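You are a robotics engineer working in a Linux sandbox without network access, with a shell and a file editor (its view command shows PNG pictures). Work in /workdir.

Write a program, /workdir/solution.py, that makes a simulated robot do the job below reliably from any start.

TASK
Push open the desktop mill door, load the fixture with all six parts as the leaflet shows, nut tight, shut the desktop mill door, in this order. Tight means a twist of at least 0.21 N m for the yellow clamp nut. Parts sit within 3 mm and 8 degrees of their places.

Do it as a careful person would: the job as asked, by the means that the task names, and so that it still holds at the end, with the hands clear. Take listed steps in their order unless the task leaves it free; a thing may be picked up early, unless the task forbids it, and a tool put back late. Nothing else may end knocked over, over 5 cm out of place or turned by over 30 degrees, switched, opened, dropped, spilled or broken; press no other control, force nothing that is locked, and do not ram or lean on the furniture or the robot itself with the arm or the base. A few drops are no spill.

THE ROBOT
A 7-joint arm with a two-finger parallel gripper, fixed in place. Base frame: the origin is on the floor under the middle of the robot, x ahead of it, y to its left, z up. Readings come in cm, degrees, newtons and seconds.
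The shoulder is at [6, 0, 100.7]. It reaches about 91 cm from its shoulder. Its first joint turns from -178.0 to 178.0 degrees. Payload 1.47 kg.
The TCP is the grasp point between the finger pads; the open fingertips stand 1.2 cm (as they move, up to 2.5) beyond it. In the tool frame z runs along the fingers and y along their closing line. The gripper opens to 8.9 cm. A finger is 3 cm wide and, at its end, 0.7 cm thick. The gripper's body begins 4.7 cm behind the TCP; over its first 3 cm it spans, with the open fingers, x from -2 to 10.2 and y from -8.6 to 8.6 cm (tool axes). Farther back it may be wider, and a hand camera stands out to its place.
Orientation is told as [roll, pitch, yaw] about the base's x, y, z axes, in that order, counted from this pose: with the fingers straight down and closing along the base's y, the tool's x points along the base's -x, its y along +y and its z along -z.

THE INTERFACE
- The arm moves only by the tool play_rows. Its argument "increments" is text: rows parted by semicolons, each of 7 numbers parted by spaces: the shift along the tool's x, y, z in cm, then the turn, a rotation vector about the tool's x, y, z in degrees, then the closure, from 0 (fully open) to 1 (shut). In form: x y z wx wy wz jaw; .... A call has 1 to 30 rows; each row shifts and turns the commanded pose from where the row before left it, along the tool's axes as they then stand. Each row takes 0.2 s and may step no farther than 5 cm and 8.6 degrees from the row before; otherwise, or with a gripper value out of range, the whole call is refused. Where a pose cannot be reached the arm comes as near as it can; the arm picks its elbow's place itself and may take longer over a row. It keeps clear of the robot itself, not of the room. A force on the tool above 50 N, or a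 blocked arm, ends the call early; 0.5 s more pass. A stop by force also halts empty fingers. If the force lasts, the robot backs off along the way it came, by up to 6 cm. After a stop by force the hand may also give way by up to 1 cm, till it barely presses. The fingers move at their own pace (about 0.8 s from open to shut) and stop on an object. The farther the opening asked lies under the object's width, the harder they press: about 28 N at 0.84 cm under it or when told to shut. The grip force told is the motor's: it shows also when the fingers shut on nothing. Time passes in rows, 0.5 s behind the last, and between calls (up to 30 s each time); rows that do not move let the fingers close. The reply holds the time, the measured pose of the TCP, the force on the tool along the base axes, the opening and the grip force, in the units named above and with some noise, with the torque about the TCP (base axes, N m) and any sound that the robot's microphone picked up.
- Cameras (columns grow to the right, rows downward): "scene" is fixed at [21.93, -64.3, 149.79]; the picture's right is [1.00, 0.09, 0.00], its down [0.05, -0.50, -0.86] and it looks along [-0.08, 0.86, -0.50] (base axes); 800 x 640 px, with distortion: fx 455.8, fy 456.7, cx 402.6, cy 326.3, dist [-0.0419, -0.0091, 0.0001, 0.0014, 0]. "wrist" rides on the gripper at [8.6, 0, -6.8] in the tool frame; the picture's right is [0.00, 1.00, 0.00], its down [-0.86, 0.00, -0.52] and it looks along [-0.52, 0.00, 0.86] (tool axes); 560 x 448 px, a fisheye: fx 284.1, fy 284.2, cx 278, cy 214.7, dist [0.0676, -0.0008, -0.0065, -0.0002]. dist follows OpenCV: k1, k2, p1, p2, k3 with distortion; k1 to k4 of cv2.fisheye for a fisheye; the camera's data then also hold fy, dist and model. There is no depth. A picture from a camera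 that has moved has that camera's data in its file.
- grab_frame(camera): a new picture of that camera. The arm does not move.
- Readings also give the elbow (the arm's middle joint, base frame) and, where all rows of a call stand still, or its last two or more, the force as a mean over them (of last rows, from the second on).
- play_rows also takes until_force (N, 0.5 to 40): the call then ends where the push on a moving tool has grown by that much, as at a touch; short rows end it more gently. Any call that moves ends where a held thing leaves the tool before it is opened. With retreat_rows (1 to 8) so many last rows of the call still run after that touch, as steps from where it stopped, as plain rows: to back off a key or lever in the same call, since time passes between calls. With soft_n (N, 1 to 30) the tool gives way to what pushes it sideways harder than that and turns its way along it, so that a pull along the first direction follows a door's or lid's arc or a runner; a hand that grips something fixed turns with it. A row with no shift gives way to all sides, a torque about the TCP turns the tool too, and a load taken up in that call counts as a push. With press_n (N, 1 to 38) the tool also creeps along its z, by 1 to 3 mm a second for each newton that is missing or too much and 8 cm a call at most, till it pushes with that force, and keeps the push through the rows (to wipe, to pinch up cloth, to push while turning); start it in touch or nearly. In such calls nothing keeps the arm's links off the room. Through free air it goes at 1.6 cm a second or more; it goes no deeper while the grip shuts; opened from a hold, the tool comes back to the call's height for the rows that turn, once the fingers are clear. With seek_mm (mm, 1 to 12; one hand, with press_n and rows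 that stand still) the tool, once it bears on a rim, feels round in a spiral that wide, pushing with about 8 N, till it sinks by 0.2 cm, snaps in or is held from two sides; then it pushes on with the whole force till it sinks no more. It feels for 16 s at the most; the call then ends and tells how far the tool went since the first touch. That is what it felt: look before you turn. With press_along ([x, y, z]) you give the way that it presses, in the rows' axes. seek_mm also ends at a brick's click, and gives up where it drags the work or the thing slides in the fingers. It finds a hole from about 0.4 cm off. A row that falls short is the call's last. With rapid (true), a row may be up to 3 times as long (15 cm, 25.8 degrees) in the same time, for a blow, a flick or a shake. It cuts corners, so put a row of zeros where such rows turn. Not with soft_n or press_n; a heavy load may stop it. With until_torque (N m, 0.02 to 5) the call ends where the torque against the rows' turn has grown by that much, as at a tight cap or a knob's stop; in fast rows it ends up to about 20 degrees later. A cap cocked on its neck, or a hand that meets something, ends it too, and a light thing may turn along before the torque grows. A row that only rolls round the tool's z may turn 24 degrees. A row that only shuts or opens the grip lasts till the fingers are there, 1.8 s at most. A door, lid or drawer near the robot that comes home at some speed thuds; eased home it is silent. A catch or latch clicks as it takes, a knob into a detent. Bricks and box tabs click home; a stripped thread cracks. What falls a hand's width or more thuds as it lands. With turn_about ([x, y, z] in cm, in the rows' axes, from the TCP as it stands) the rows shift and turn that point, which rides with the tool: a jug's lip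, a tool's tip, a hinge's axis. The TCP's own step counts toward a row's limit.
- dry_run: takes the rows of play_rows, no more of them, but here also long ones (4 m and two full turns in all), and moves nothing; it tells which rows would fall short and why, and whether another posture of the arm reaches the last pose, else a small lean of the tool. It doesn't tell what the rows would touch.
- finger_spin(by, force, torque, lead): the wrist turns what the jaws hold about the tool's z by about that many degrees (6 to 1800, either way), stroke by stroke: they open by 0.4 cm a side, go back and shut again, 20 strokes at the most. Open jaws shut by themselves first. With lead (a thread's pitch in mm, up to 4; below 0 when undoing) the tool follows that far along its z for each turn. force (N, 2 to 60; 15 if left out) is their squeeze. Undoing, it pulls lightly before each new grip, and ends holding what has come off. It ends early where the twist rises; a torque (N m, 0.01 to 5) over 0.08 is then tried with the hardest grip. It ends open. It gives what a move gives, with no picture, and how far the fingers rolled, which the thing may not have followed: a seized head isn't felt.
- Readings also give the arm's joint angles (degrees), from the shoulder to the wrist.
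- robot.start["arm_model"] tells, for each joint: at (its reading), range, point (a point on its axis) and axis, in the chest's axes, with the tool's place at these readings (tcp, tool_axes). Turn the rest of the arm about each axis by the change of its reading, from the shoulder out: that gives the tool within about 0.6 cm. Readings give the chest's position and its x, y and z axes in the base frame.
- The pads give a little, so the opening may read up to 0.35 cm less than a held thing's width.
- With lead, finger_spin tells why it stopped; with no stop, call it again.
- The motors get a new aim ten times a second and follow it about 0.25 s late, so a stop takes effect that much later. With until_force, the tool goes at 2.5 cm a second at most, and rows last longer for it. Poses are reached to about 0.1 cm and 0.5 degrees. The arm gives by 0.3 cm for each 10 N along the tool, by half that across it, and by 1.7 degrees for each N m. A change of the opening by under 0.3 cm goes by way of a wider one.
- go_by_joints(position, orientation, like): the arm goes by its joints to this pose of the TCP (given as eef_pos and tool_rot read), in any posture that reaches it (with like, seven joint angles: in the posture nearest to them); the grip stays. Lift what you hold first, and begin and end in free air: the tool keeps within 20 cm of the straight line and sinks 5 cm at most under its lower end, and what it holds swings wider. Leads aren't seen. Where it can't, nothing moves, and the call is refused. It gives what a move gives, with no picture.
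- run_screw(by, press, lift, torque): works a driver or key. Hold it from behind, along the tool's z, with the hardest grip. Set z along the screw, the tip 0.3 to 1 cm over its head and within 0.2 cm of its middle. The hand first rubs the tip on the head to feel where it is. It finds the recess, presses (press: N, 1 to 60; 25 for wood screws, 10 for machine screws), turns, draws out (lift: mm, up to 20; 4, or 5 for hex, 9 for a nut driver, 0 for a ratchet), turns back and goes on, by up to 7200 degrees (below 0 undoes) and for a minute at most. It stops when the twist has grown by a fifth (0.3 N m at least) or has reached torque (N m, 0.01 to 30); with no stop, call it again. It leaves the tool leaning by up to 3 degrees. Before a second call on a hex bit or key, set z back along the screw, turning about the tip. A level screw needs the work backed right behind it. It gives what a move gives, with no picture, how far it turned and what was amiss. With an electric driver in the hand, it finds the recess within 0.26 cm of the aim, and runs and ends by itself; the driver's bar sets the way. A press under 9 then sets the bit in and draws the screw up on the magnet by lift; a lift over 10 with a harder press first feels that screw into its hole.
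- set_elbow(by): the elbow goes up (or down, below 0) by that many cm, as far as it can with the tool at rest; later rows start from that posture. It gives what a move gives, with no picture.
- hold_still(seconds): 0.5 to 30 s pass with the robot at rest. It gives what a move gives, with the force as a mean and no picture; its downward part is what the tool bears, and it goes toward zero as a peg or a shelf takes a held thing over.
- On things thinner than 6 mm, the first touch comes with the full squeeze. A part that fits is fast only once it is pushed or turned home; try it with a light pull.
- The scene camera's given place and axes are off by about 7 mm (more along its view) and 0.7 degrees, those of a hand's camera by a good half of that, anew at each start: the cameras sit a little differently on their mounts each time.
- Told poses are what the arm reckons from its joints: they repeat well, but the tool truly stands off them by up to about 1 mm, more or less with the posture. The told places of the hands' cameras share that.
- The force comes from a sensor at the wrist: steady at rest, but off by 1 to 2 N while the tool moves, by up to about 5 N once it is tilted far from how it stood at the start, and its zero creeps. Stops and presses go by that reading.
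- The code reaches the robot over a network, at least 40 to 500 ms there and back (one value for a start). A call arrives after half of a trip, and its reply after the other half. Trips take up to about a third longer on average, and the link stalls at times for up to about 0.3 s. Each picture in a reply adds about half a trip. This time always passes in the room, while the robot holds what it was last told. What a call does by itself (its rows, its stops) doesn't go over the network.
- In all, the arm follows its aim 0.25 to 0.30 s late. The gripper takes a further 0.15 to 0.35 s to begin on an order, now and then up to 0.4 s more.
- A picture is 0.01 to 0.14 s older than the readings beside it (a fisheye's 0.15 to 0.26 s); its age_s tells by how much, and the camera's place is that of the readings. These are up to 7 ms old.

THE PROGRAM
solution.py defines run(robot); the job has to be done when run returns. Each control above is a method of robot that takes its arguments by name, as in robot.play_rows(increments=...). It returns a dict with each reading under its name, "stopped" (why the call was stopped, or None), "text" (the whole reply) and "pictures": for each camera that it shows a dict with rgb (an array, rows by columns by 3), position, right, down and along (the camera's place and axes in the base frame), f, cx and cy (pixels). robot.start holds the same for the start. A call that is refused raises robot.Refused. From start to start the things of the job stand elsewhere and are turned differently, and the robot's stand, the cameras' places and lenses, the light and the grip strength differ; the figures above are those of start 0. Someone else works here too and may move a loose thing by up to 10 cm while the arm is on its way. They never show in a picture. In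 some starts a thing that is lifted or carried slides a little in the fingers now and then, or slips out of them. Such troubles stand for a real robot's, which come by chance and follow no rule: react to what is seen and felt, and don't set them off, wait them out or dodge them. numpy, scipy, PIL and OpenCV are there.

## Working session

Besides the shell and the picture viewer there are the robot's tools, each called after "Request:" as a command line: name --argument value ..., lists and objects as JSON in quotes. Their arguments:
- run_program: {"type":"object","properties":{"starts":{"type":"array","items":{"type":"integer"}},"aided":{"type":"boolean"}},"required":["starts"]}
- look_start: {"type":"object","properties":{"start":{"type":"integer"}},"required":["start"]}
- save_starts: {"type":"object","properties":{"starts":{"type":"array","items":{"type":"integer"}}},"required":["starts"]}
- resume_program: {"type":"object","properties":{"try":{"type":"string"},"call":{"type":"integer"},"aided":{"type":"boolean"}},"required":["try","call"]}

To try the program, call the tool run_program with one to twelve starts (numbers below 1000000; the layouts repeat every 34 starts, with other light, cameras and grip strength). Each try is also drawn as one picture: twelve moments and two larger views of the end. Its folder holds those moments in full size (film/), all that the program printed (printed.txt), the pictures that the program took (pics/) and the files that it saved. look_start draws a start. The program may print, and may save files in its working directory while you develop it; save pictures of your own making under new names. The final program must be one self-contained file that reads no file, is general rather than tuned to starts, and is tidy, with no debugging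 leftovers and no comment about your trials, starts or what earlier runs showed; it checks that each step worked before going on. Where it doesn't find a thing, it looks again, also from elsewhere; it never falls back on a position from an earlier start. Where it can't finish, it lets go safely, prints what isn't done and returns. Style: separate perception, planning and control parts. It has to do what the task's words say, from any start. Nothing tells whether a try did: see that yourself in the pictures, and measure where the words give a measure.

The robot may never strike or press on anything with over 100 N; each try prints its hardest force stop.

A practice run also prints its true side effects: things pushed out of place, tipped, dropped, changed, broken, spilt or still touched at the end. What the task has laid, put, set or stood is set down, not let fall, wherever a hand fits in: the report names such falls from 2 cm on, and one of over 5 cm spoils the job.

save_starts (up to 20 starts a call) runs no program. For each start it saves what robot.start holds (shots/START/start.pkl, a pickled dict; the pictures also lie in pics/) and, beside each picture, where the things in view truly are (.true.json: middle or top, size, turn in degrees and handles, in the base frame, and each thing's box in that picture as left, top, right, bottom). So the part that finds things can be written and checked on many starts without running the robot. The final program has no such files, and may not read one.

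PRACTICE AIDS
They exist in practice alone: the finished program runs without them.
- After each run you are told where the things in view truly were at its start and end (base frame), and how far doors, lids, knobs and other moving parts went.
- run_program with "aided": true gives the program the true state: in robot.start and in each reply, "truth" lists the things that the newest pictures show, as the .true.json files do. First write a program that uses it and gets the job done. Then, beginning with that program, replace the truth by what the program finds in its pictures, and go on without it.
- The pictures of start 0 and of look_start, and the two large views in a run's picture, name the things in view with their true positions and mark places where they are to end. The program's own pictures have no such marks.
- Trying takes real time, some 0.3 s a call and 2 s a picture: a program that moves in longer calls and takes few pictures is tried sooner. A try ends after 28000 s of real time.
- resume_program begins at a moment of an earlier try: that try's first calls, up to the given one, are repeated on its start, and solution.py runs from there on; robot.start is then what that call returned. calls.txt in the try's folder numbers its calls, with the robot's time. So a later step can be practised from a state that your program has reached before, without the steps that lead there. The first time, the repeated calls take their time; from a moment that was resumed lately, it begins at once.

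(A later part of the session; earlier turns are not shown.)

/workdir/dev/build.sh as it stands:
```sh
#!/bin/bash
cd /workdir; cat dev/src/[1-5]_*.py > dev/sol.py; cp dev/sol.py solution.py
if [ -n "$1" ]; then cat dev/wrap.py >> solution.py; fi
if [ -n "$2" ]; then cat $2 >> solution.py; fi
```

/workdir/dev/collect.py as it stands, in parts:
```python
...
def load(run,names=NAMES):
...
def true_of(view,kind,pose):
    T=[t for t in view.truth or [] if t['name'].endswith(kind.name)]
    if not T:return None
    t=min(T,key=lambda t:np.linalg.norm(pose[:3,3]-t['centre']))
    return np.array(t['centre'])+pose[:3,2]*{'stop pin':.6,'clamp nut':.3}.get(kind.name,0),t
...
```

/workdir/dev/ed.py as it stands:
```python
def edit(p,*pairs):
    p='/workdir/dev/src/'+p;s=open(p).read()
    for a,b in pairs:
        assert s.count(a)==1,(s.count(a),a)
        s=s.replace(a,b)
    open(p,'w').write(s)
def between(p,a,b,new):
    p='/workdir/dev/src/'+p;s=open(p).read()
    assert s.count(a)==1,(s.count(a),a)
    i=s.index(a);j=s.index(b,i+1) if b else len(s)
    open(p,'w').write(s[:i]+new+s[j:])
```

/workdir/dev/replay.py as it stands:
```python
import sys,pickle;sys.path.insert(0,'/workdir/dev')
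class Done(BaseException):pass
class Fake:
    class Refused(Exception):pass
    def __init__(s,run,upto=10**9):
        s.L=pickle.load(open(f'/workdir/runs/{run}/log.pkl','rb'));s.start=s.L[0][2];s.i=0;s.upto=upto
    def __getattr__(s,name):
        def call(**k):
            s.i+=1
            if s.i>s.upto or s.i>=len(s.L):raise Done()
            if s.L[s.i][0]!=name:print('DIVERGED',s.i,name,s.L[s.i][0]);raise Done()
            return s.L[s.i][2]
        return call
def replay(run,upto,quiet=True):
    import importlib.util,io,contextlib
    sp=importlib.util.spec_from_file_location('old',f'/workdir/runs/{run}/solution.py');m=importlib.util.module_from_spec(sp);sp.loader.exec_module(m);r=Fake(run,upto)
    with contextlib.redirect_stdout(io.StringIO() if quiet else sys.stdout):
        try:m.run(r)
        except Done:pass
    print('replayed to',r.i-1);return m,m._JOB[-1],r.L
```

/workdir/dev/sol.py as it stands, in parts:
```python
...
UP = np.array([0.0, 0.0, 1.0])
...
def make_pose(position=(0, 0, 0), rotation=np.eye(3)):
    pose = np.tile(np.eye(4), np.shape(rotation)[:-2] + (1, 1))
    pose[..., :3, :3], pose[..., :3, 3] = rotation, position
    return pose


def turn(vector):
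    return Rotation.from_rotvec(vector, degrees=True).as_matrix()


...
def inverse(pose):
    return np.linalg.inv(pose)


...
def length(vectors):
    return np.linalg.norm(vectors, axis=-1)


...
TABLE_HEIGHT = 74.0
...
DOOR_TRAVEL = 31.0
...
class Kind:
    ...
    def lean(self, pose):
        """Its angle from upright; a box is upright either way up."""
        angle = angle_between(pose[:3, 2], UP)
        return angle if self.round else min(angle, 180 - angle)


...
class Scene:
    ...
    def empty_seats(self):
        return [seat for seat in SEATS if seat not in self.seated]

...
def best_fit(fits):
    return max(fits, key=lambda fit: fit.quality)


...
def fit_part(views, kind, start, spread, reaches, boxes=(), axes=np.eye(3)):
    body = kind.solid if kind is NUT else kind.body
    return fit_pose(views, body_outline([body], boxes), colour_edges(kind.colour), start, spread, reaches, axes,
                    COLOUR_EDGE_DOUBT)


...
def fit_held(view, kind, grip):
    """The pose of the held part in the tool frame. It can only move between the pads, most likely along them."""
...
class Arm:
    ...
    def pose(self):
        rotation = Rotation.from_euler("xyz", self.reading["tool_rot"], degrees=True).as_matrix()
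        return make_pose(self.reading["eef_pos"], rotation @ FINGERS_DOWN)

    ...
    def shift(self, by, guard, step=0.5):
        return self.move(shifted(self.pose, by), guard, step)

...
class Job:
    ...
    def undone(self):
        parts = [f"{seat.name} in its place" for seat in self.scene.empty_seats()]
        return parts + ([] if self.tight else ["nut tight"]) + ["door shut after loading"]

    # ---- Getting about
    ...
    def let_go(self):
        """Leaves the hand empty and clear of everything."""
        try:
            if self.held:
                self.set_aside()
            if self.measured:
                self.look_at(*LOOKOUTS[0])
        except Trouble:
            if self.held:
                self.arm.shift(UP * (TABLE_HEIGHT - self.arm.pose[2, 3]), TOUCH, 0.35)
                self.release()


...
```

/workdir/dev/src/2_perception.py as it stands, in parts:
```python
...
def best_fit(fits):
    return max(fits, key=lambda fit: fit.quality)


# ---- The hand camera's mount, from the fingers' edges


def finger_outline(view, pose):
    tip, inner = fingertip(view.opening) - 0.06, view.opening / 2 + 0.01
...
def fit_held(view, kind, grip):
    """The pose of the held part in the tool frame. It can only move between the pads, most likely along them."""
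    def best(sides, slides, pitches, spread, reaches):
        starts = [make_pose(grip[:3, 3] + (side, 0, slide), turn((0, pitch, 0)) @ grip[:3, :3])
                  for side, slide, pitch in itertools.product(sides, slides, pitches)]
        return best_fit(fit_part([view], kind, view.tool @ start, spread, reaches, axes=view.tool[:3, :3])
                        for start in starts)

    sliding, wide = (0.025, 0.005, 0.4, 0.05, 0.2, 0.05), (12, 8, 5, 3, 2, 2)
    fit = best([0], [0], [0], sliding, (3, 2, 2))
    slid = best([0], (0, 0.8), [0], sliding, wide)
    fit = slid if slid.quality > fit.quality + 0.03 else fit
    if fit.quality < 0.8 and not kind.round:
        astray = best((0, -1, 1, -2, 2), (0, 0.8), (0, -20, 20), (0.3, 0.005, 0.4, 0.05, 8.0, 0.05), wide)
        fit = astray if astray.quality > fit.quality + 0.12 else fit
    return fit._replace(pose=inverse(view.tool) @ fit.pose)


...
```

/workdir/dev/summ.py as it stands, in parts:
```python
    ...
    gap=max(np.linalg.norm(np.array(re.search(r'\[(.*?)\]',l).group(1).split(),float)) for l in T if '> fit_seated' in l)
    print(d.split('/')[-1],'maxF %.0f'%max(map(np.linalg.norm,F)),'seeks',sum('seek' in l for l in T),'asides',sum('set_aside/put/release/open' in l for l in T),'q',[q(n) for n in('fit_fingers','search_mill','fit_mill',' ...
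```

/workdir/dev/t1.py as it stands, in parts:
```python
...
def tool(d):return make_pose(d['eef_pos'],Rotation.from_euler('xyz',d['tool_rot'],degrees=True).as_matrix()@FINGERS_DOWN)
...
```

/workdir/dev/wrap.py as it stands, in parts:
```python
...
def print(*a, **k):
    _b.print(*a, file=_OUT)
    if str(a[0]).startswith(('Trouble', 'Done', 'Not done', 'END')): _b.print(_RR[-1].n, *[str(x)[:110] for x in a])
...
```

```bash
cd /workdir/dev; export OMP_NUM_THREADS=1 OPENBLAS_NUM_THREADS=1; cat t7.py; cat > t22.py <<'E'
from collect import *
import sol as S,glob
from sol import *
np.set_printoptions(precision=2,suppress=True,linewidth=200)
def variants(view,kind,grip):
    def best(sides, slides, pitches, spread, reaches):
        starts = [make_pose(grip[:3, 3] + (side, 0, slide), turn((0, pitch, 0)) @ grip[:3, :3])
                  for side, slide, pitch in itertools.product(sides, slides, pitches)]
        return best_fit(fit_part([view], kind, view.tool @ start, spread, reaches, axes=view.tool[:3, :3]) for start in starts)
    sliding, wide = (0.025, 0.005, 0.4, 0.05, 0.2, 0.05), (12, 8, 5, 3, 2, 2)
    return dict(narrow=best([0],[0],[0],sliding,(3,2,2)),slid=best([0],(0,.8),[0],sliding,wide),slid2=best([0],(0,.8),[0],(0.025,0.005,0.4,0.05,0.8,0.05),wide),astray=best((0, -1, 1, -2, 2), (0, 0.8), (0, -20, 20), (0.3, 0.005, 0.4, 0.05, 8.0, 0.05), wide))
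for d in sorted(sum((glob.glob(f'/workdir/runs/{p}*') for p in sys.argv[1:]),[])):
    r=d.split('/')[-1]
    with contextlib.redirect_stdout(io.StringIO()):D=load(r,('fit_held',))
    for n,i,(v,kind,grip) in D:
        if kind.round: continue
        f=fit_held(v,kind,grip);P=v.tool@f.pose;t=true_of(v,kind,P)
        if t is None:continue
        sl=v.tool[:3,:3].T@(t[0]-(v.tool@grip)[:3,3]);err=v.tool[:3,:3].T@(P[:3,3]-t[0])
        if length(sl)>.25 or length(err)>.2 or abs(kind.lean(P)-t[1]['tilt'])>2 or f.quality<.85:
            print(r,i,kind.name,'grip',grip[:3,3],'true slide',sl,'down',-v.tool[2,:3],'tilt',t[1]['tilt'])
            for k,f in variants(v,kind,grip).items(): print('     ',k,'q%.2f'%f.quality,v.tool[:3,:3].T@(f.pose[:3,3]-t[0]),'lean %.1f'%kind.lean(f.pose))
E
python t22.py 012 013 014 017
```

```text
from replay import *
from t1 import *
def draw(im,v,boxes,k):
    cols=[(0,255,0),(0,0,255),(0,255,255),(255,0,255),(255,255,0),(0,128,255)]
    for bi,b in enumerate(boxes):
        C=corners(b)
        for i in range(8):
            for m in(1,2,4):
                if not i&m:
                    P=np.linspace(C[i],C[i|m],60);P=P[(P-v.eye)@v.camera[:3,2]>1]
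                    if len(P)>1:cv2.polylines(im,[np.round(((v.project(P)+.5)*k-.5)*16).astype(np.int32)],False,cols[bi%6],1,cv2.LINE_AA,4)
    return im
def view_at(L,i,mount):
    d=L[i-1][2];return View(L[i][2]['pictures']['wrist'],tool(d)@mount,tool(d),d['opening'])
def pic(L,i,k=1):return cv2.resize(L[i][2]['pictures']['wrist']['rgb'][:,:,::-1].copy(),None,fx=k,fy=k,interpolation=cv2.INTER_CUBIC)
if __name__=='__main__':
    m,job,L=replay('011_start3',30);M=flat_pose(45,-41.2,74,-90);o=[]
    for i in (18,26,218,37):
        o.append(draw(pic(L,i,1.7),view_at(L,i,job.arm.mount),placed(M,[SIDE_WALL]),1.7))
    cv2.imwrite('a.png',np.vstack([np.hstack(o[:2]),np.hstack(o[2:])]))
012_start0 188 brass blank grip [-0.52  0.    2.08] true slide [-0.02 -0.02  0.45] down [-0.   -0.01  1.  ] tilt 2
      narrow q0.80 [ 0.03  0.02 -0.04] lean 0.4
      slid q1.00 [0.02 0.02 0.02] lean 1.0
      slid2 q1.00 [0.03 0.02 0.01] lean 1.8
      astray q1.00 [ 0.05  0.02 -0.02] lean 1.9
012_start8 121 brass blank grip [1.27 0.   2.13] true slide [-0.04  0.02  0.42] down [0. 0. 1.] tilt 4
      narrow q0.76 [ 0.1  -0.02 -0.17] lean 0.8
      slid q0.89 [ 0.09 -0.02 -0.1 ] lean 1.0
      slid2 q0.97 [ 0.06 -0.02 -0.02] lean 4.8
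      astray q0.97 [ 0.08 -0.02 -0.04] lean 5.1
012_start8 168 clamp bar grip [-0.33  0.    1.85] true slide [ 0.1  -0.03  0.03] down [0.34 0.   0.94] tilt 3
      narrow q0.96 [-0.02  0.03  0.01] lean 0.4
      slid q0.96 [-0.02  0.03  0.01] lean 0.3
      slid2 q0.97 [-0.05  0.02  0.04] lean 1.9
      astray q0.97 [-0.04  0.02  0.03] lean 2.1
013_start11 144 brass blank grip [-0.53  0.    2.09] true slide [0.08 0.06 0.75] down [0. 0. 1.] tilt 3
      narrow q0.11 [-0.05 -0.06 -0.66] lean 0.2
      slid q0.97 [-0.09 -0.06  0.08] lean 1.2
      slid2 q1.00 [-0.07 -0.06  0.06] lean 2.4
      astray q1.00 [-0.04 -0.06  0.03] lean 2.6
013_start11 169 clamp bar grip [2.24 0.   2.91] true slide [ 0.03 -0.06  0.15] down [-0.17  0.    0.99] tilt 3
      narrow q0.92 [-0.05  0.06 -0.1 ] lean 0.6
      slid q0.92 [-0.05  0.06 -0.1 ] lean 0.6
      slid2 q0.91 [-0.07  0.06 -0.01] lean 1.9
      astray q0.91 [-0.09  0.06  0.04] lean 2.4
013_start13 164 clamp bar grip [-0.02  0.    2.23] true slide [-0.03  0.08 -0.  ] down [-0. -0.  1.] tilt 0
      narrow q0.84 [ 0.05 -0.08  0.01] lean 0.2
      slid q0.84 [ 0.04 -0.08  0.01] lean 0.2
      slid2 q0.82 [ 0.04 -0.08  0.02] lean 0.3
      astray q0.82 [ 0.04 -0.08  0.01] lean 0.3
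013_start15 119 brass blank grip [-0.5   0.    2.09] true slide [-0.03  0.03  0.35] down [ 0.01 -0.    1.  ] tilt 1
      narrow q0.99 [ 0.03 -0.03 -0.07] lean 0.2
      slid q0.99 [ 0.03 -0.03 -0.06] lean 0.2
      slid2 q0.99 [ 0.03 -0.03 -0.07] lean 0.5
      astray q0.99 [ 0.05 -0.03 -0.09] lean 0.6
013_start15 157 brass blank grip [-0.96  0.    2.87] true slide [0.08 0.04 0.47] down [-0.86  0.    0.5 ] tilt 0
      narrow q0.53 [-0.1  -0.05 -0.3 ] lean 0.4
      slid q0.93 [-0.11 -0.05  0.19] lean 0.4
      slid2 q0.97 [-0.1  -0.05  0.24] lean 4.0
      astray q0.97 [-0.06 -0.05  0.25] lean 6.3
013_start15 167 brass blank grip [-0.91 -0.01  3.53] true slide [-0.05 -0.06 -0.23] down [ 0.41 -0.    0.91] tilt 84
      narrow q0.93 [0.03 0.06 0.2 ] lean 89.8
      slid q0.93 [0.03 0.06 0.2 ] lean 89.8
      slid2 q0.99 [0.01 0.07 0.18] lean 87.1
      astray q0.99 [-0.19  0.06  0.35] lean 83.5
013_start15 187 brass blank grip [-0.41  0.    3.1 ] true slide [ 0.04  0.03 -0.01] down [0.5  0.   0.86] tilt 180
      narrow q0.94 [-0.01 -0.03 -0.01] lean 0.3
      slid q0.94 [-0.01 -0.03 -0.01] lean 0.3
      slid2 q0.94 [-0.01 -0.03 -0.01] lean 0.3
      astray q0.96 [ 0.05 -0.03 -0.08] lean 0.4
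013_start2 196 clamp bar grip [0.03 0.   2.29] true slide [ 0.09 -0.06  0.02] down [0.01 0.   1.  ] tilt 0
      narrow q0.78 [-0.07  0.06 -0.01] lean 0.4
      slid q0.78 [-0.07  0.06 -0.01] lean 0.4
      slid2 q0.78 [-0.07  0.06 -0.01] lean 0.5
      astray q0.79 [-0.02  0.06 -0.08] lean 0.3
013_start20 168 clamp bar grip [0.08 0.   2.27] true slide [-0.07  0.06  0.04] down [0. 0. 1.] tilt 0
      narrow q0.83 [ 0.04 -0.06  0.05] lean 0.2
      slid q0.83 [ 0.04 -0.06  0.05] lean 0.2
      slid2 q0.83 [ 0.04 -0.06  0.05] lean 0.2
      astray q0.83 [ 0.02 -0.06  0.09] lean 0.4
013_start4 168 clamp bar grip [0.01 0.   2.34] true slide [ 0.03 -0.01  0.29] down [-0.  0.  1.] tilt 0
      narrow q0.94 [-0.02  0.01 -0.05] lean 0.2
      slid q0.94 [-0.01  0.01 -0.04] lean 0.2
      slid2 q0.94 [-0.02  0.01 -0.03] lean 0.3
      astray q0.94 [-0.01  0.01 -0.04] lean 0.3
013_start6 183 brass blank grip [-0.43  0.    2.12] true slide [0.01 0.03 0.78] down [ 0.01 -0.    1.  ] tilt 2
      narrow q0.11 [ 0.02 -0.03 -0.27] lean 0.4
      slid q0.99 [-0.01 -0.03  0.02] lean 0.7
      slid2 q1.00 [-0.   -0.03  0.01] lean 1.5
      astray q1.00 [-0.   -0.03  0.  ] lean 1.6
013_start7 163 clamp bar grip [-0.06  0.    2.26] true slide [ 0.01 -0.01 -0.06] down [-0. -0.  1.] tilt 0
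      narrow q0.82 [-0.01  0.01  0.09] lean 0.1
      slid q0.82 [-0.01  0.01  0.09] lean 0.1
      slid2 q0.82 [-0.01  0.01  0.09] lean 0.1
      astray q0.82 [-0.01  0.01  0.1 ] lean 0.1
013_start9 164 clamp bar grip [0.03 0.   2.37] true slide [ 0.05 -0.04  0.02] down [0.   0.01 1.  ] tilt 0
      narrow q0.76 [-0.02  0.04 -0.03] lean 0.6
      slid q0.76 [-0.02  0.04 -0.03] lean 0.6
      slid2 q0.76 [-0.03  0.04 -0.02] lean 0.7
      astray q0.76 [ 0.01  0.04 -0.06] lean 0.6
014_start51 154 brass blank grip [-0.57  0.    2.16] true slide [-0.02 -0.    0.48] down [ 0. -0.  1.] tilt 2
      narrow q0.75 [ 0.03  0.   -0.03] lean 0.3
      slid q0.99 [ 0.01 -0.    0.06] lean 1.2
      slid2 q1.00 [0.02 0.   0.04] lean 2.4
      astray q1.00 [0.02 0.   0.04] lean 2.5
014_start51 179 clamp bar grip [-0.05  0.    2.24] true slide [-0.04 -0.03 -0.  ] down [ 0.01 -0.    1.  ] tilt 1
      narrow q0.78 [ 0.04  0.04 -0.02] lean 0.6
      slid q0.78 [ 0.04  0.04 -0.02] lean 0.6
      slid2 q0.79 [ 0.04  0.04 -0.02] lean 0.7
      astray q0.79 [ 0.02  0.04 -0.  ] lean 0.7
014_start52 125 brass blank grip [-0.5   0.    2.12] true slide [-0.06  0.    0.43] down [ 0. -0.  1.] tilt 2
      narrow q0.78 [ 0.06 -0.   -0.11] lean 0.3
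      slid q0.97 [ 0.04 -0.   -0.03] lean 1.0
      slid2 q1.00 [ 0.05 -0.   -0.05] lean 2.1
      astray q1.00 [ 0.05 -0.   -0.05] lean 2.2
014_start52 174 clamp bar grip [0.01 0.   2.2 ] true slide [-0.   -0.    0.26] down [-0.    0.01  1.  ] tilt 0
      narrow q0.72 [ 0.01  0.   -0.01] lean 0.4
      slid q0.87 [ 0.05 -0.    0.01] lean 0.4
      slid2 q0.86 [ 0.03 -0.    0.03] lean 0.6
      astray q0.87 [ 0.08 -0.   -0.04] lean 0.4
014_start55 177 brass blank grip [0.55 0.   2.09] true slide [-0.02 -0.06  0.52] down [-0.   -0.01  1.  ] tilt 2
      narrow q0.92 [ 0.06  0.06 -0.09] lean 0.6
      slid q0.99 [ 0.05  0.06 -0.07] lean 0.8
      slid2 q1.00 [ 0.03  0.06 -0.02] lean 2.5
      astray q0.99 [ 0.05  0.06 -0.04] lean 2.7
014_start55 221 clamp bar grip [1.25 0.   2.32] true slide [ 0.29 -0.07  0.2 ] down [-0. -0.  1.] tilt 2
      narrow q0.68 [-0.28  0.07  0.04] lean 0.1
      slid q0.82 [-0.11  0.07  0.27] lean 0.5
      slid2 q0.88 [-0.1   0.07  0.18] lean 3.1
      astray q0.89 [ 0.04  0.07 -0.07] lean 2.2
014_start56 107 brass blank grip [-0.51  0.    2.48] true slide [ 0.06 -0.04  0.47] down [0.18 0.   0.98] tilt 2
      narrow q0.79 [-0.02  0.04 -0.01] lean 0.3
      slid q1.00 [-0.02  0.04  0.05] lean 1.0
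      slid2 q1.00 [-0.02  0.04  0.05] lean 1.6
      astray q1.00 [ 0.07  0.04 -0.05] lean 1.7
014_start61 121 brass blank grip [-0.58  0.    2.09] true slide [-0.12  0.1  -0.08] down [ 0. -0.  1.] tilt 0
      narrow q1.00 [ 0.11 -0.1   0.14] lean 0.4
      slid q1.00 [ 0.11 -0.1   0.14] lean 0.4
      slid2 q1.00 [ 0.11 -0.1   0.14] lean 0.5
      astray q1.00 [ 0.1  -0.1   0.15] lean 0.5
017_start105 166 clamp bar grip [-0.1   0.    2.18] true slide [ 0.03 -0.01  0.06] down [-0.    0.01  1.  ] tilt 0
      narrow q0.78 [ 0.    0.01 -0.08] lean 0.3
      slid q0.78 [ 0.    0.01 -0.08] lean 0.3
      slid2 q0.78 [-0.01  0.01 -0.07] lean 0.4
      astray q0.79 [ 0.02  0.01 -0.1 ] lean 0.3
017_start82 116 brass blank grip [2.19 0.   2.04] true slide [ 0.06 -0.03 -0.08] down [-0.  0.  1.] tilt 0
      narrow q0.97 [-0.09  0.04  0.19] lean 0.2
      slid q0.97 [-0.09  0.04  0.19] lean 0.2
      slid2 q0.96 [-0.09  0.04  0.19] lean 0.3
      astray q0.95 [-0.11  0.04  0.23] lean 0.3
017_start87 140 brass blank grip [-0.64  0.    2.11] true slide [-0.07  0.04  0.34] down [ 0. -0.  1.] tilt 2
      narrow q0.79 [ 0.07 -0.04 -0.01] lean 0.2
      slid q0.99 [ 0.06 -0.05  0.06] lean 1.0
      slid2 q1.00 [ 0.07 -0.04  0.04] lean 2.0
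      astray q1.00 [ 0.08 -0.04  0.03] lean 2.1
017_start87 166 clamp bar grip [-0.    0.    2.37] true slide [-0.02  0.06  0.17] down [ 0. -0.  1.] tilt 1
      narrow q0.72 [ 0.01 -0.06  0.05] lean 0.6
      slid q0.72 [ 0.01 -0.06  0.06] lean 0.6
      slid2 q0.71 [-0.   -0.06  0.07] lean 0.8
      astray q0.72 [-0.06 -0.06  0.16] lean 1.1
017_start97 215 brass blank grip [2.05 0.   2.75] true slide [ 0.04  0.07 -0.02] down [-0.18  0.01  0.98] tilt 0
      narrow q0.77 [-0.05 -0.07  0.06] lean 0.4
      slid q0.78 [-0.17 -0.07 -0.02] lean 0.5
      slid2 q0.88 [-0.2  -0.07  0.  ] lean 2.7
      astray q0.89 [-0.34 -0.07  0.21] lean 3.4
017_start97 240 clamp bar grip [-0.06  0.    2.21] true slide [ 0.02 -0.    0.37] down [0. 0. 1.] tilt 0
      narrow q0.93 [ 0.03  0.   -0.08] lean 0.5
      slid q0.93 [ 0.03  0.   -0.08] lean 0.5
      slid2 q0.93 [ 0.02  0.   -0.05] lean 0.7
      astray q0.94 [ 0.05  0.   -0.09] lean 0.6
017_start98 193 clamp bar grip [0.11 0.   2.29] true slide [-0.02 -0.01 -0.01] down [-0.   -0.01  1.  ] tilt 0
      narrow q0.77 [ 0.03  0.01 -0.04] lean 0.4
      slid q0.77 [ 0.03  0.01 -0.04] lean 0.4
      slid2 q0.77 [ 0.02  0.01 -0.03] lean 0.5
      astray q0.77 [ 0.03  0.01 -0.04] lean 0.5
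```

```bash
cd /workdir/dev; export OMP_NUM_THREADS=1 OPENBLAS_NUM_THREADS=1; cat > p.py <<'E'
from ed import *
between('2_perception.py','    sliding, wide = (0.025','    return fit._replace(pose=inverse(view.tool)','''    sliding, wide = (0.025, 0.005, 0.4, 0.05, 0.2 if kind.round else 0.8, 0.05), (12, 8, 5, 3, 2, 2)
    fit = best([0], [0], [0], (0.025, 0.005, 0.4, 0.05, 0.2, 0.05), (3, 2, 2))
    fit = if_clearly_better(best([0], (0, 0.8), [0], sliding, wide), fit)
    if fit.quality < 0.8 and not kind.round:
        astray = best((0, -1, 1, -2, 2), (0, 0.8), (0, -20, 20), (0.3, 0.005, 0.4, 0.05, 8.0, 0.05), wide)
        fit = if_clearly_better(astray, fit)
''')
edit('2_perception.py',('''    return max(fits, key=lambda fit: fit.quality)
''','''    return max(fits, key=lambda fit: fit.quality)


def if_clearly_better(fit, otherwise):
    return fit if 1 - fit.quality < 0.5 * (1 - otherwise.quality) or fit.quality > otherwise.quality + 0.15 else otherwise
'''))
E
cat ed.py; python p.py; ./build.sh; grep -n "def fit_held" -A20 sol.py; python t12.py 012 013 014 017
```

```text
def edit(p,*pairs):
    p='/workdir/dev/src/'+p;s=open(p).read()
    for a,b in pairs:
        assert s.count(a)==1,(s.count(a),a)
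        s=s.replace(a,b)
    open(p,'w').write(s)
def between(p,a,b,new):
    p='/workdir/dev/src/'+p;s=open(p).read()
    assert s.count(a)==1,(s.count(a),a)
    i=s.index(a);j=s.index(b,i+1) if b else len(s)
    open(p,'w').write(s[:i]+new+s[j:])
749:def fit_held(view, kind, grip):
750-    """The pose of the held part in the tool frame. It can only move between the pads, most likely along them."""
751-    def best(sides, slides, pitches, spread, reaches):
752-        starts = [make_pose(grip[:3, 3] + (side, 0, slide), turn((0, pitch, 0)) @ grip[:3, :3])
753-                  for side, slide, pitch in itertools.product(sides, slides, pitches)]
754-        return best_fit(fit_part([view], kind, view.tool @ start, spread, reaches, axes=view.tool[:3, :3])
755-                        for start in starts)
756-
757-    sliding, wide = (0.025, 0.005, 0.4, 0.05, 0.2 if kind.round else 0.8, 0.05), (12, 8, 5, 3, 2, 2)
758-    fit = best([0], [0], [0], (0.025, 0.005, 0.4, 0.05, 0.2, 0.05), (3, 2, 2))
759-    fit = if_clearly_better(best([0], (0, 0.8), [0], sliding, wide), fit)
760-    if fit.quality < 0.8 and not kind.round:
761-        astray = best((0, -1, 1, -2, 2), (0, 0.8), (0, -20, 20), (0.3, 0.005, 0.4, 0.05, 8.0, 0.05), wide)
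762-        fit = if_clearly_better(astray, fit)
763-    return fit._replace(pose=inverse(view.tool) @ fit.pose)
764-
765-
766-def fit_seated(views, kind, pose, boxes):
767-    """A part at about this place in the fixture, whether it is right down or not."""
768-    spread = (0.015, 0.015, 0.3, 0.3, 0.3, 0.01) if kind.round else (0.1, 0.1, 0.05, 0.5, 0.5, 3.0)
769-    return fit_part(views, kind, pose, spread, (8, 5, 4, 3, 2, 2), boxes)
012_start0 188 brass blank true slide [-0.02 -0.02  0.45] down [-0.   -0.01  1.  ] q1.00 err [0.03 0.02 0.01] lean 1.8 2
012_start8 121 brass blank true slide [-0.04  0.02  0.42] down [0. 0. 1.] q0.97 err [ 0.06 -0.02 -0.02] lean 4.8 4
012_start8 168 clamp bar true slide [ 0.1  -0.03  0.03] down [0.34 0.   0.94] q0.96 err [-0.02  0.03  0.01] lean 0.4 3
013_start11 97 stop pin true slide [-0.13  0.02  0.29] down [0.18 0.   0.98] q0.81 err [ 0.12 -0.02 -0.04] lean 0.3 1
013_start11 144 brass blank true slide [0.08 0.06 0.75] down [0. 0. 1.] q1.00 err [-0.07 -0.06  0.06] lean 2.4 3
013_start11 169 clamp bar true slide [ 0.03 -0.06  0.15] down [-0.17  0.    0.99] q0.92 err [-0.05  0.06 -0.1 ] lean 0.6 3
013_start15 119 brass blank true slide [-0.03  0.03  0.35] down [ 0.01 -0.    1.  ] q0.99 err [ 0.03 -0.03 -0.07] lean 0.2 1
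013_start15 157 brass blank true slide [0.08 0.04 0.47] down [-0.86  0.    0.5 ] q0.97 err [-0.1  -0.05  0.24] lean 4.0 0
013_start15 167 brass blank true slide [-0.05 -0.06 -0.23] down [ 0.41 -0.    0.91] q0.99 err [0.01 0.07 0.18] lean 87.1 84
013_start15 187 brass blank true slide [ 0.04  0.03 -0.01] down [0.5  0.   0.86] q0.94 err [-0.01 -0.03 -0.01] lean 0.3 180
013_start4 168 clamp bar true slide [ 0.03 -0.01  0.29] down [-0.  0.  1.] q0.94 err [-0.02  0.01 -0.05] lean 0.2 0
013_start6 183 brass blank true slide [0.01 0.03 0.78] down [ 0.01 -0.    1.  ] q1.00 err [-0.   -0.03  0.01] lean 1.5 2
014_start50 61 stop pin true slide [-0.19  0.08 -0.1 ] down [-0. -0.  1.] q0.86 err [ 0.17 -0.08  0.11] lean 0.1 0
014_start50 84 stop pin true slide [-0.15  0.01 -0.11] down [ 0.17 -0.01  0.99] q0.94 err [ 0.13 -0.01  0.17] lean 0.3 0
014_start51 154 brass blank true slide [-0.02 -0.    0.48] down [ 0. -0.  1.] q1.00 err [0.02 0.   0.04] lean 2.4 2
014_start52 125 brass blank true slide [-0.06  0.    0.43] down [ 0. -0.  1.] q1.00 err [ 0.05 -0.   -0.05] lean 2.1 2
014_start52 174 clamp bar true slide [-0.   -0.    0.26] down [-0.    0.01  1.  ] q0.87 err [ 0.08 -0.   -0.04] lean 0.4 0
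014_start52 197 clamp nut true slide [ 0.02  0.01 -0.37] down [ 0.01 -0.    1.  ] q0.87 err [-0.04 -0.02 -0.05] lean 0.5 0
014_start55 177 brass blank true slide [-0.02 -0.06  0.52] down [-0.   -0.01  1.  ] q1.00 err [ 0.03  0.06 -0.02] lean 2.5 2
014_start55 221 clamp bar true slide [ 0.29 -0.07  0.2 ] down [-0. -0.  1.] q0.88 err [-0.1   0.07  0.18] lean 3.1 2
014_start56 107 brass blank true slide [ 0.06 -0.04  0.47] down [0.18 0.   0.98] q1.00 err [-0.02  0.04  0.05] lean 1.6 2
014_start61 96 stop pin true slide [-0.23 -0.01  0.06] down [ 0.18 -0.    0.98] q0.75 err [0.21 0.01 0.01] lean 0.2 0
014_start61 121 brass blank true slide [-0.12  0.1  -0.08] down [ 0. -0.  1.] q1.00 err [ 0.11 -0.1   0.14] lean 0.4 0
017_start82 116 brass blank true slide [ 0.06 -0.03 -0.08] down [-0.  0.  1.] q0.97 err [-0.09  0.04  0.19] lean 0.2 0
017_start86 67 stop pin true slide [-0.2   0.11  0.01] down [0. 0. 1.] q0.59 err [ 0.19 -0.1   0.  ] lean 0.2 0
017_start87 140 brass blank true slide [-0.07  0.04  0.34] down [ 0. -0.  1.] q1.00 err [ 0.07 -0.04  0.04] lean 2.0 2
017_start97 215 brass blank true slide [ 0.04  0.07 -0.02] down [-0.18  0.01  0.98] q0.89 err [-0.34 -0.07  0.21] lean 3.4 0
017_start97 240 clamp bar true slide [ 0.02 -0.    0.37] down [0. 0. 1.] q0.93 err [ 0.03  0.   -0.08] lean 0.5 0
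017_start97 262 clamp nut true slide [ 0.04 -0.03 -0.44] down [0.01 0.   1.  ] q0.76 err [-0.04  0.03 -0.08] lean 0.6 0
```

```bash
cd /workdir/dev; export OMP_NUM_THREADS=1 OPENBLAS_NUM_THREADS=1; cat > p.py <<'E'
from ed import *
between('2_perception.py','    return fit if 1 - fit.quality < 0.5','\n\n\n# ---- The hand camera','''    return fit if fit.quality > otherwise.quality + min(0.15, 0.6 * (1 - otherwise.quality)) else otherwise''')
between('2_perception.py','    def best(sides, slides','    return fit._replace(pose=inverse(view.tool)','''    def best(sides, slides, pitches, side_spread, pitch_spread, reaches):
        starts = [make_pose(grip[:3, 3] + (side, 0, slide), turn((0, pitch, 0)) @ grip[:3, :3])
                  for side, slide, pitch in itertools.product(sides, slides, pitches)]
        spread = (side_spread, 0.005, 0.4, 0.05, pitch_spread, 0.05)
        return best_fit(fit_part([view], kind, view.tool @ start, spread, reaches, axes=view.tool[:3, :3])
                        for start in starts)

    wide = (12, 8, 5, 3, 2, 2)
    fit = best([0], [0], [0], 0.025, 0.2, (3, 2, 2))
    fit = if_clearly_better(best([0], (0, 0.8), [0], 0.025, 0.2 if kind.round else 0.8, wide), fit)
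    if fit.quality < 0.8 and not kind.round:
        fit = if_clearly_better(best((0, -1, 1, -2, 2), (0, 0.8), (0, -20, 20), 0.3, 8.0, wide), fit)
''')
edit('5_job.py',('''        except Trouble:
            if self.held:
                self.arm.shift(UP * (TABLE_HEIGHT''','''        except (Trouble, self.arm.robot.Refused):
            if self.held:
                self.arm.shift(UP * (TABLE_HEIGHT'''),
('''        parts = [f"{seat.name} in its place" for seat in self.scene.empty_seats()]
        return parts + ([] if self.tight else ["nut tight"]) + ["door shut after loading"]
''','''        steps = [] if self.fixture_measured or self.scene.door == DOOR_TRAVEL else ["opening the door"]
        steps += [f"placing the {seat.name}" for seat in self.scene.empty_seats()]
        return steps + ([] if self.tight else ["tightening the nut"]) + ["shutting the door"]
'''))
E
python p.py; ./build.sh w; python t12.py 012 013 014 017 | grep -E "start97|start55|start52"
sed -i "s#exp={.*#exp={'open_door/slide_door/move','shut_door/slide_door/move','insert/lower/move','tighten/spin','tighten/<genexpr>/spin','tighten/wrench','set_aside/lower/move'}#; s#set_aside/put/release/open#set_aside/release/open#" summ.py; awk 'length>120' sol.py
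```

```text
014_start52 125 brass blank true slide [-0.06  0.    0.43] down [ 0. -0.  1.] q1.00 err [ 0.05 -0.   -0.05] lean 2.1 2
014_start52 174 clamp bar true slide [-0.   -0.    0.26] down [-0.    0.01  1.  ] q0.72 err [ 0.01  0.   -0.01] lean 0.4 0
014_start52 197 clamp nut true slide [ 0.02  0.01 -0.37] down [ 0.01 -0.    1.  ] q0.87 err [-0.04 -0.02 -0.05] lean 0.5 0
014_start55 177 brass blank true slide [-0.02 -0.06  0.52] down [-0.   -0.01  1.  ] q1.00 err [ 0.03  0.06 -0.02] lean 2.5 2
014_start55 221 clamp bar true slide [ 0.29 -0.07  0.2 ] down [-0. -0.  1.] q0.88 err [-0.1   0.07  0.18] lean 3.1 2
017_start97 240 clamp bar true slide [ 0.02 -0.    0.37] down [0. 0. 1.] q0.93 err [ 0.03  0.   -0.08] lean 0.5 0
017_start97 262 clamp nut true slide [ 0.04 -0.03 -0.44] down [0.01 0.   1.  ] q0.76 err [-0.04  0.03 -0.08] lean 0.6 0
```

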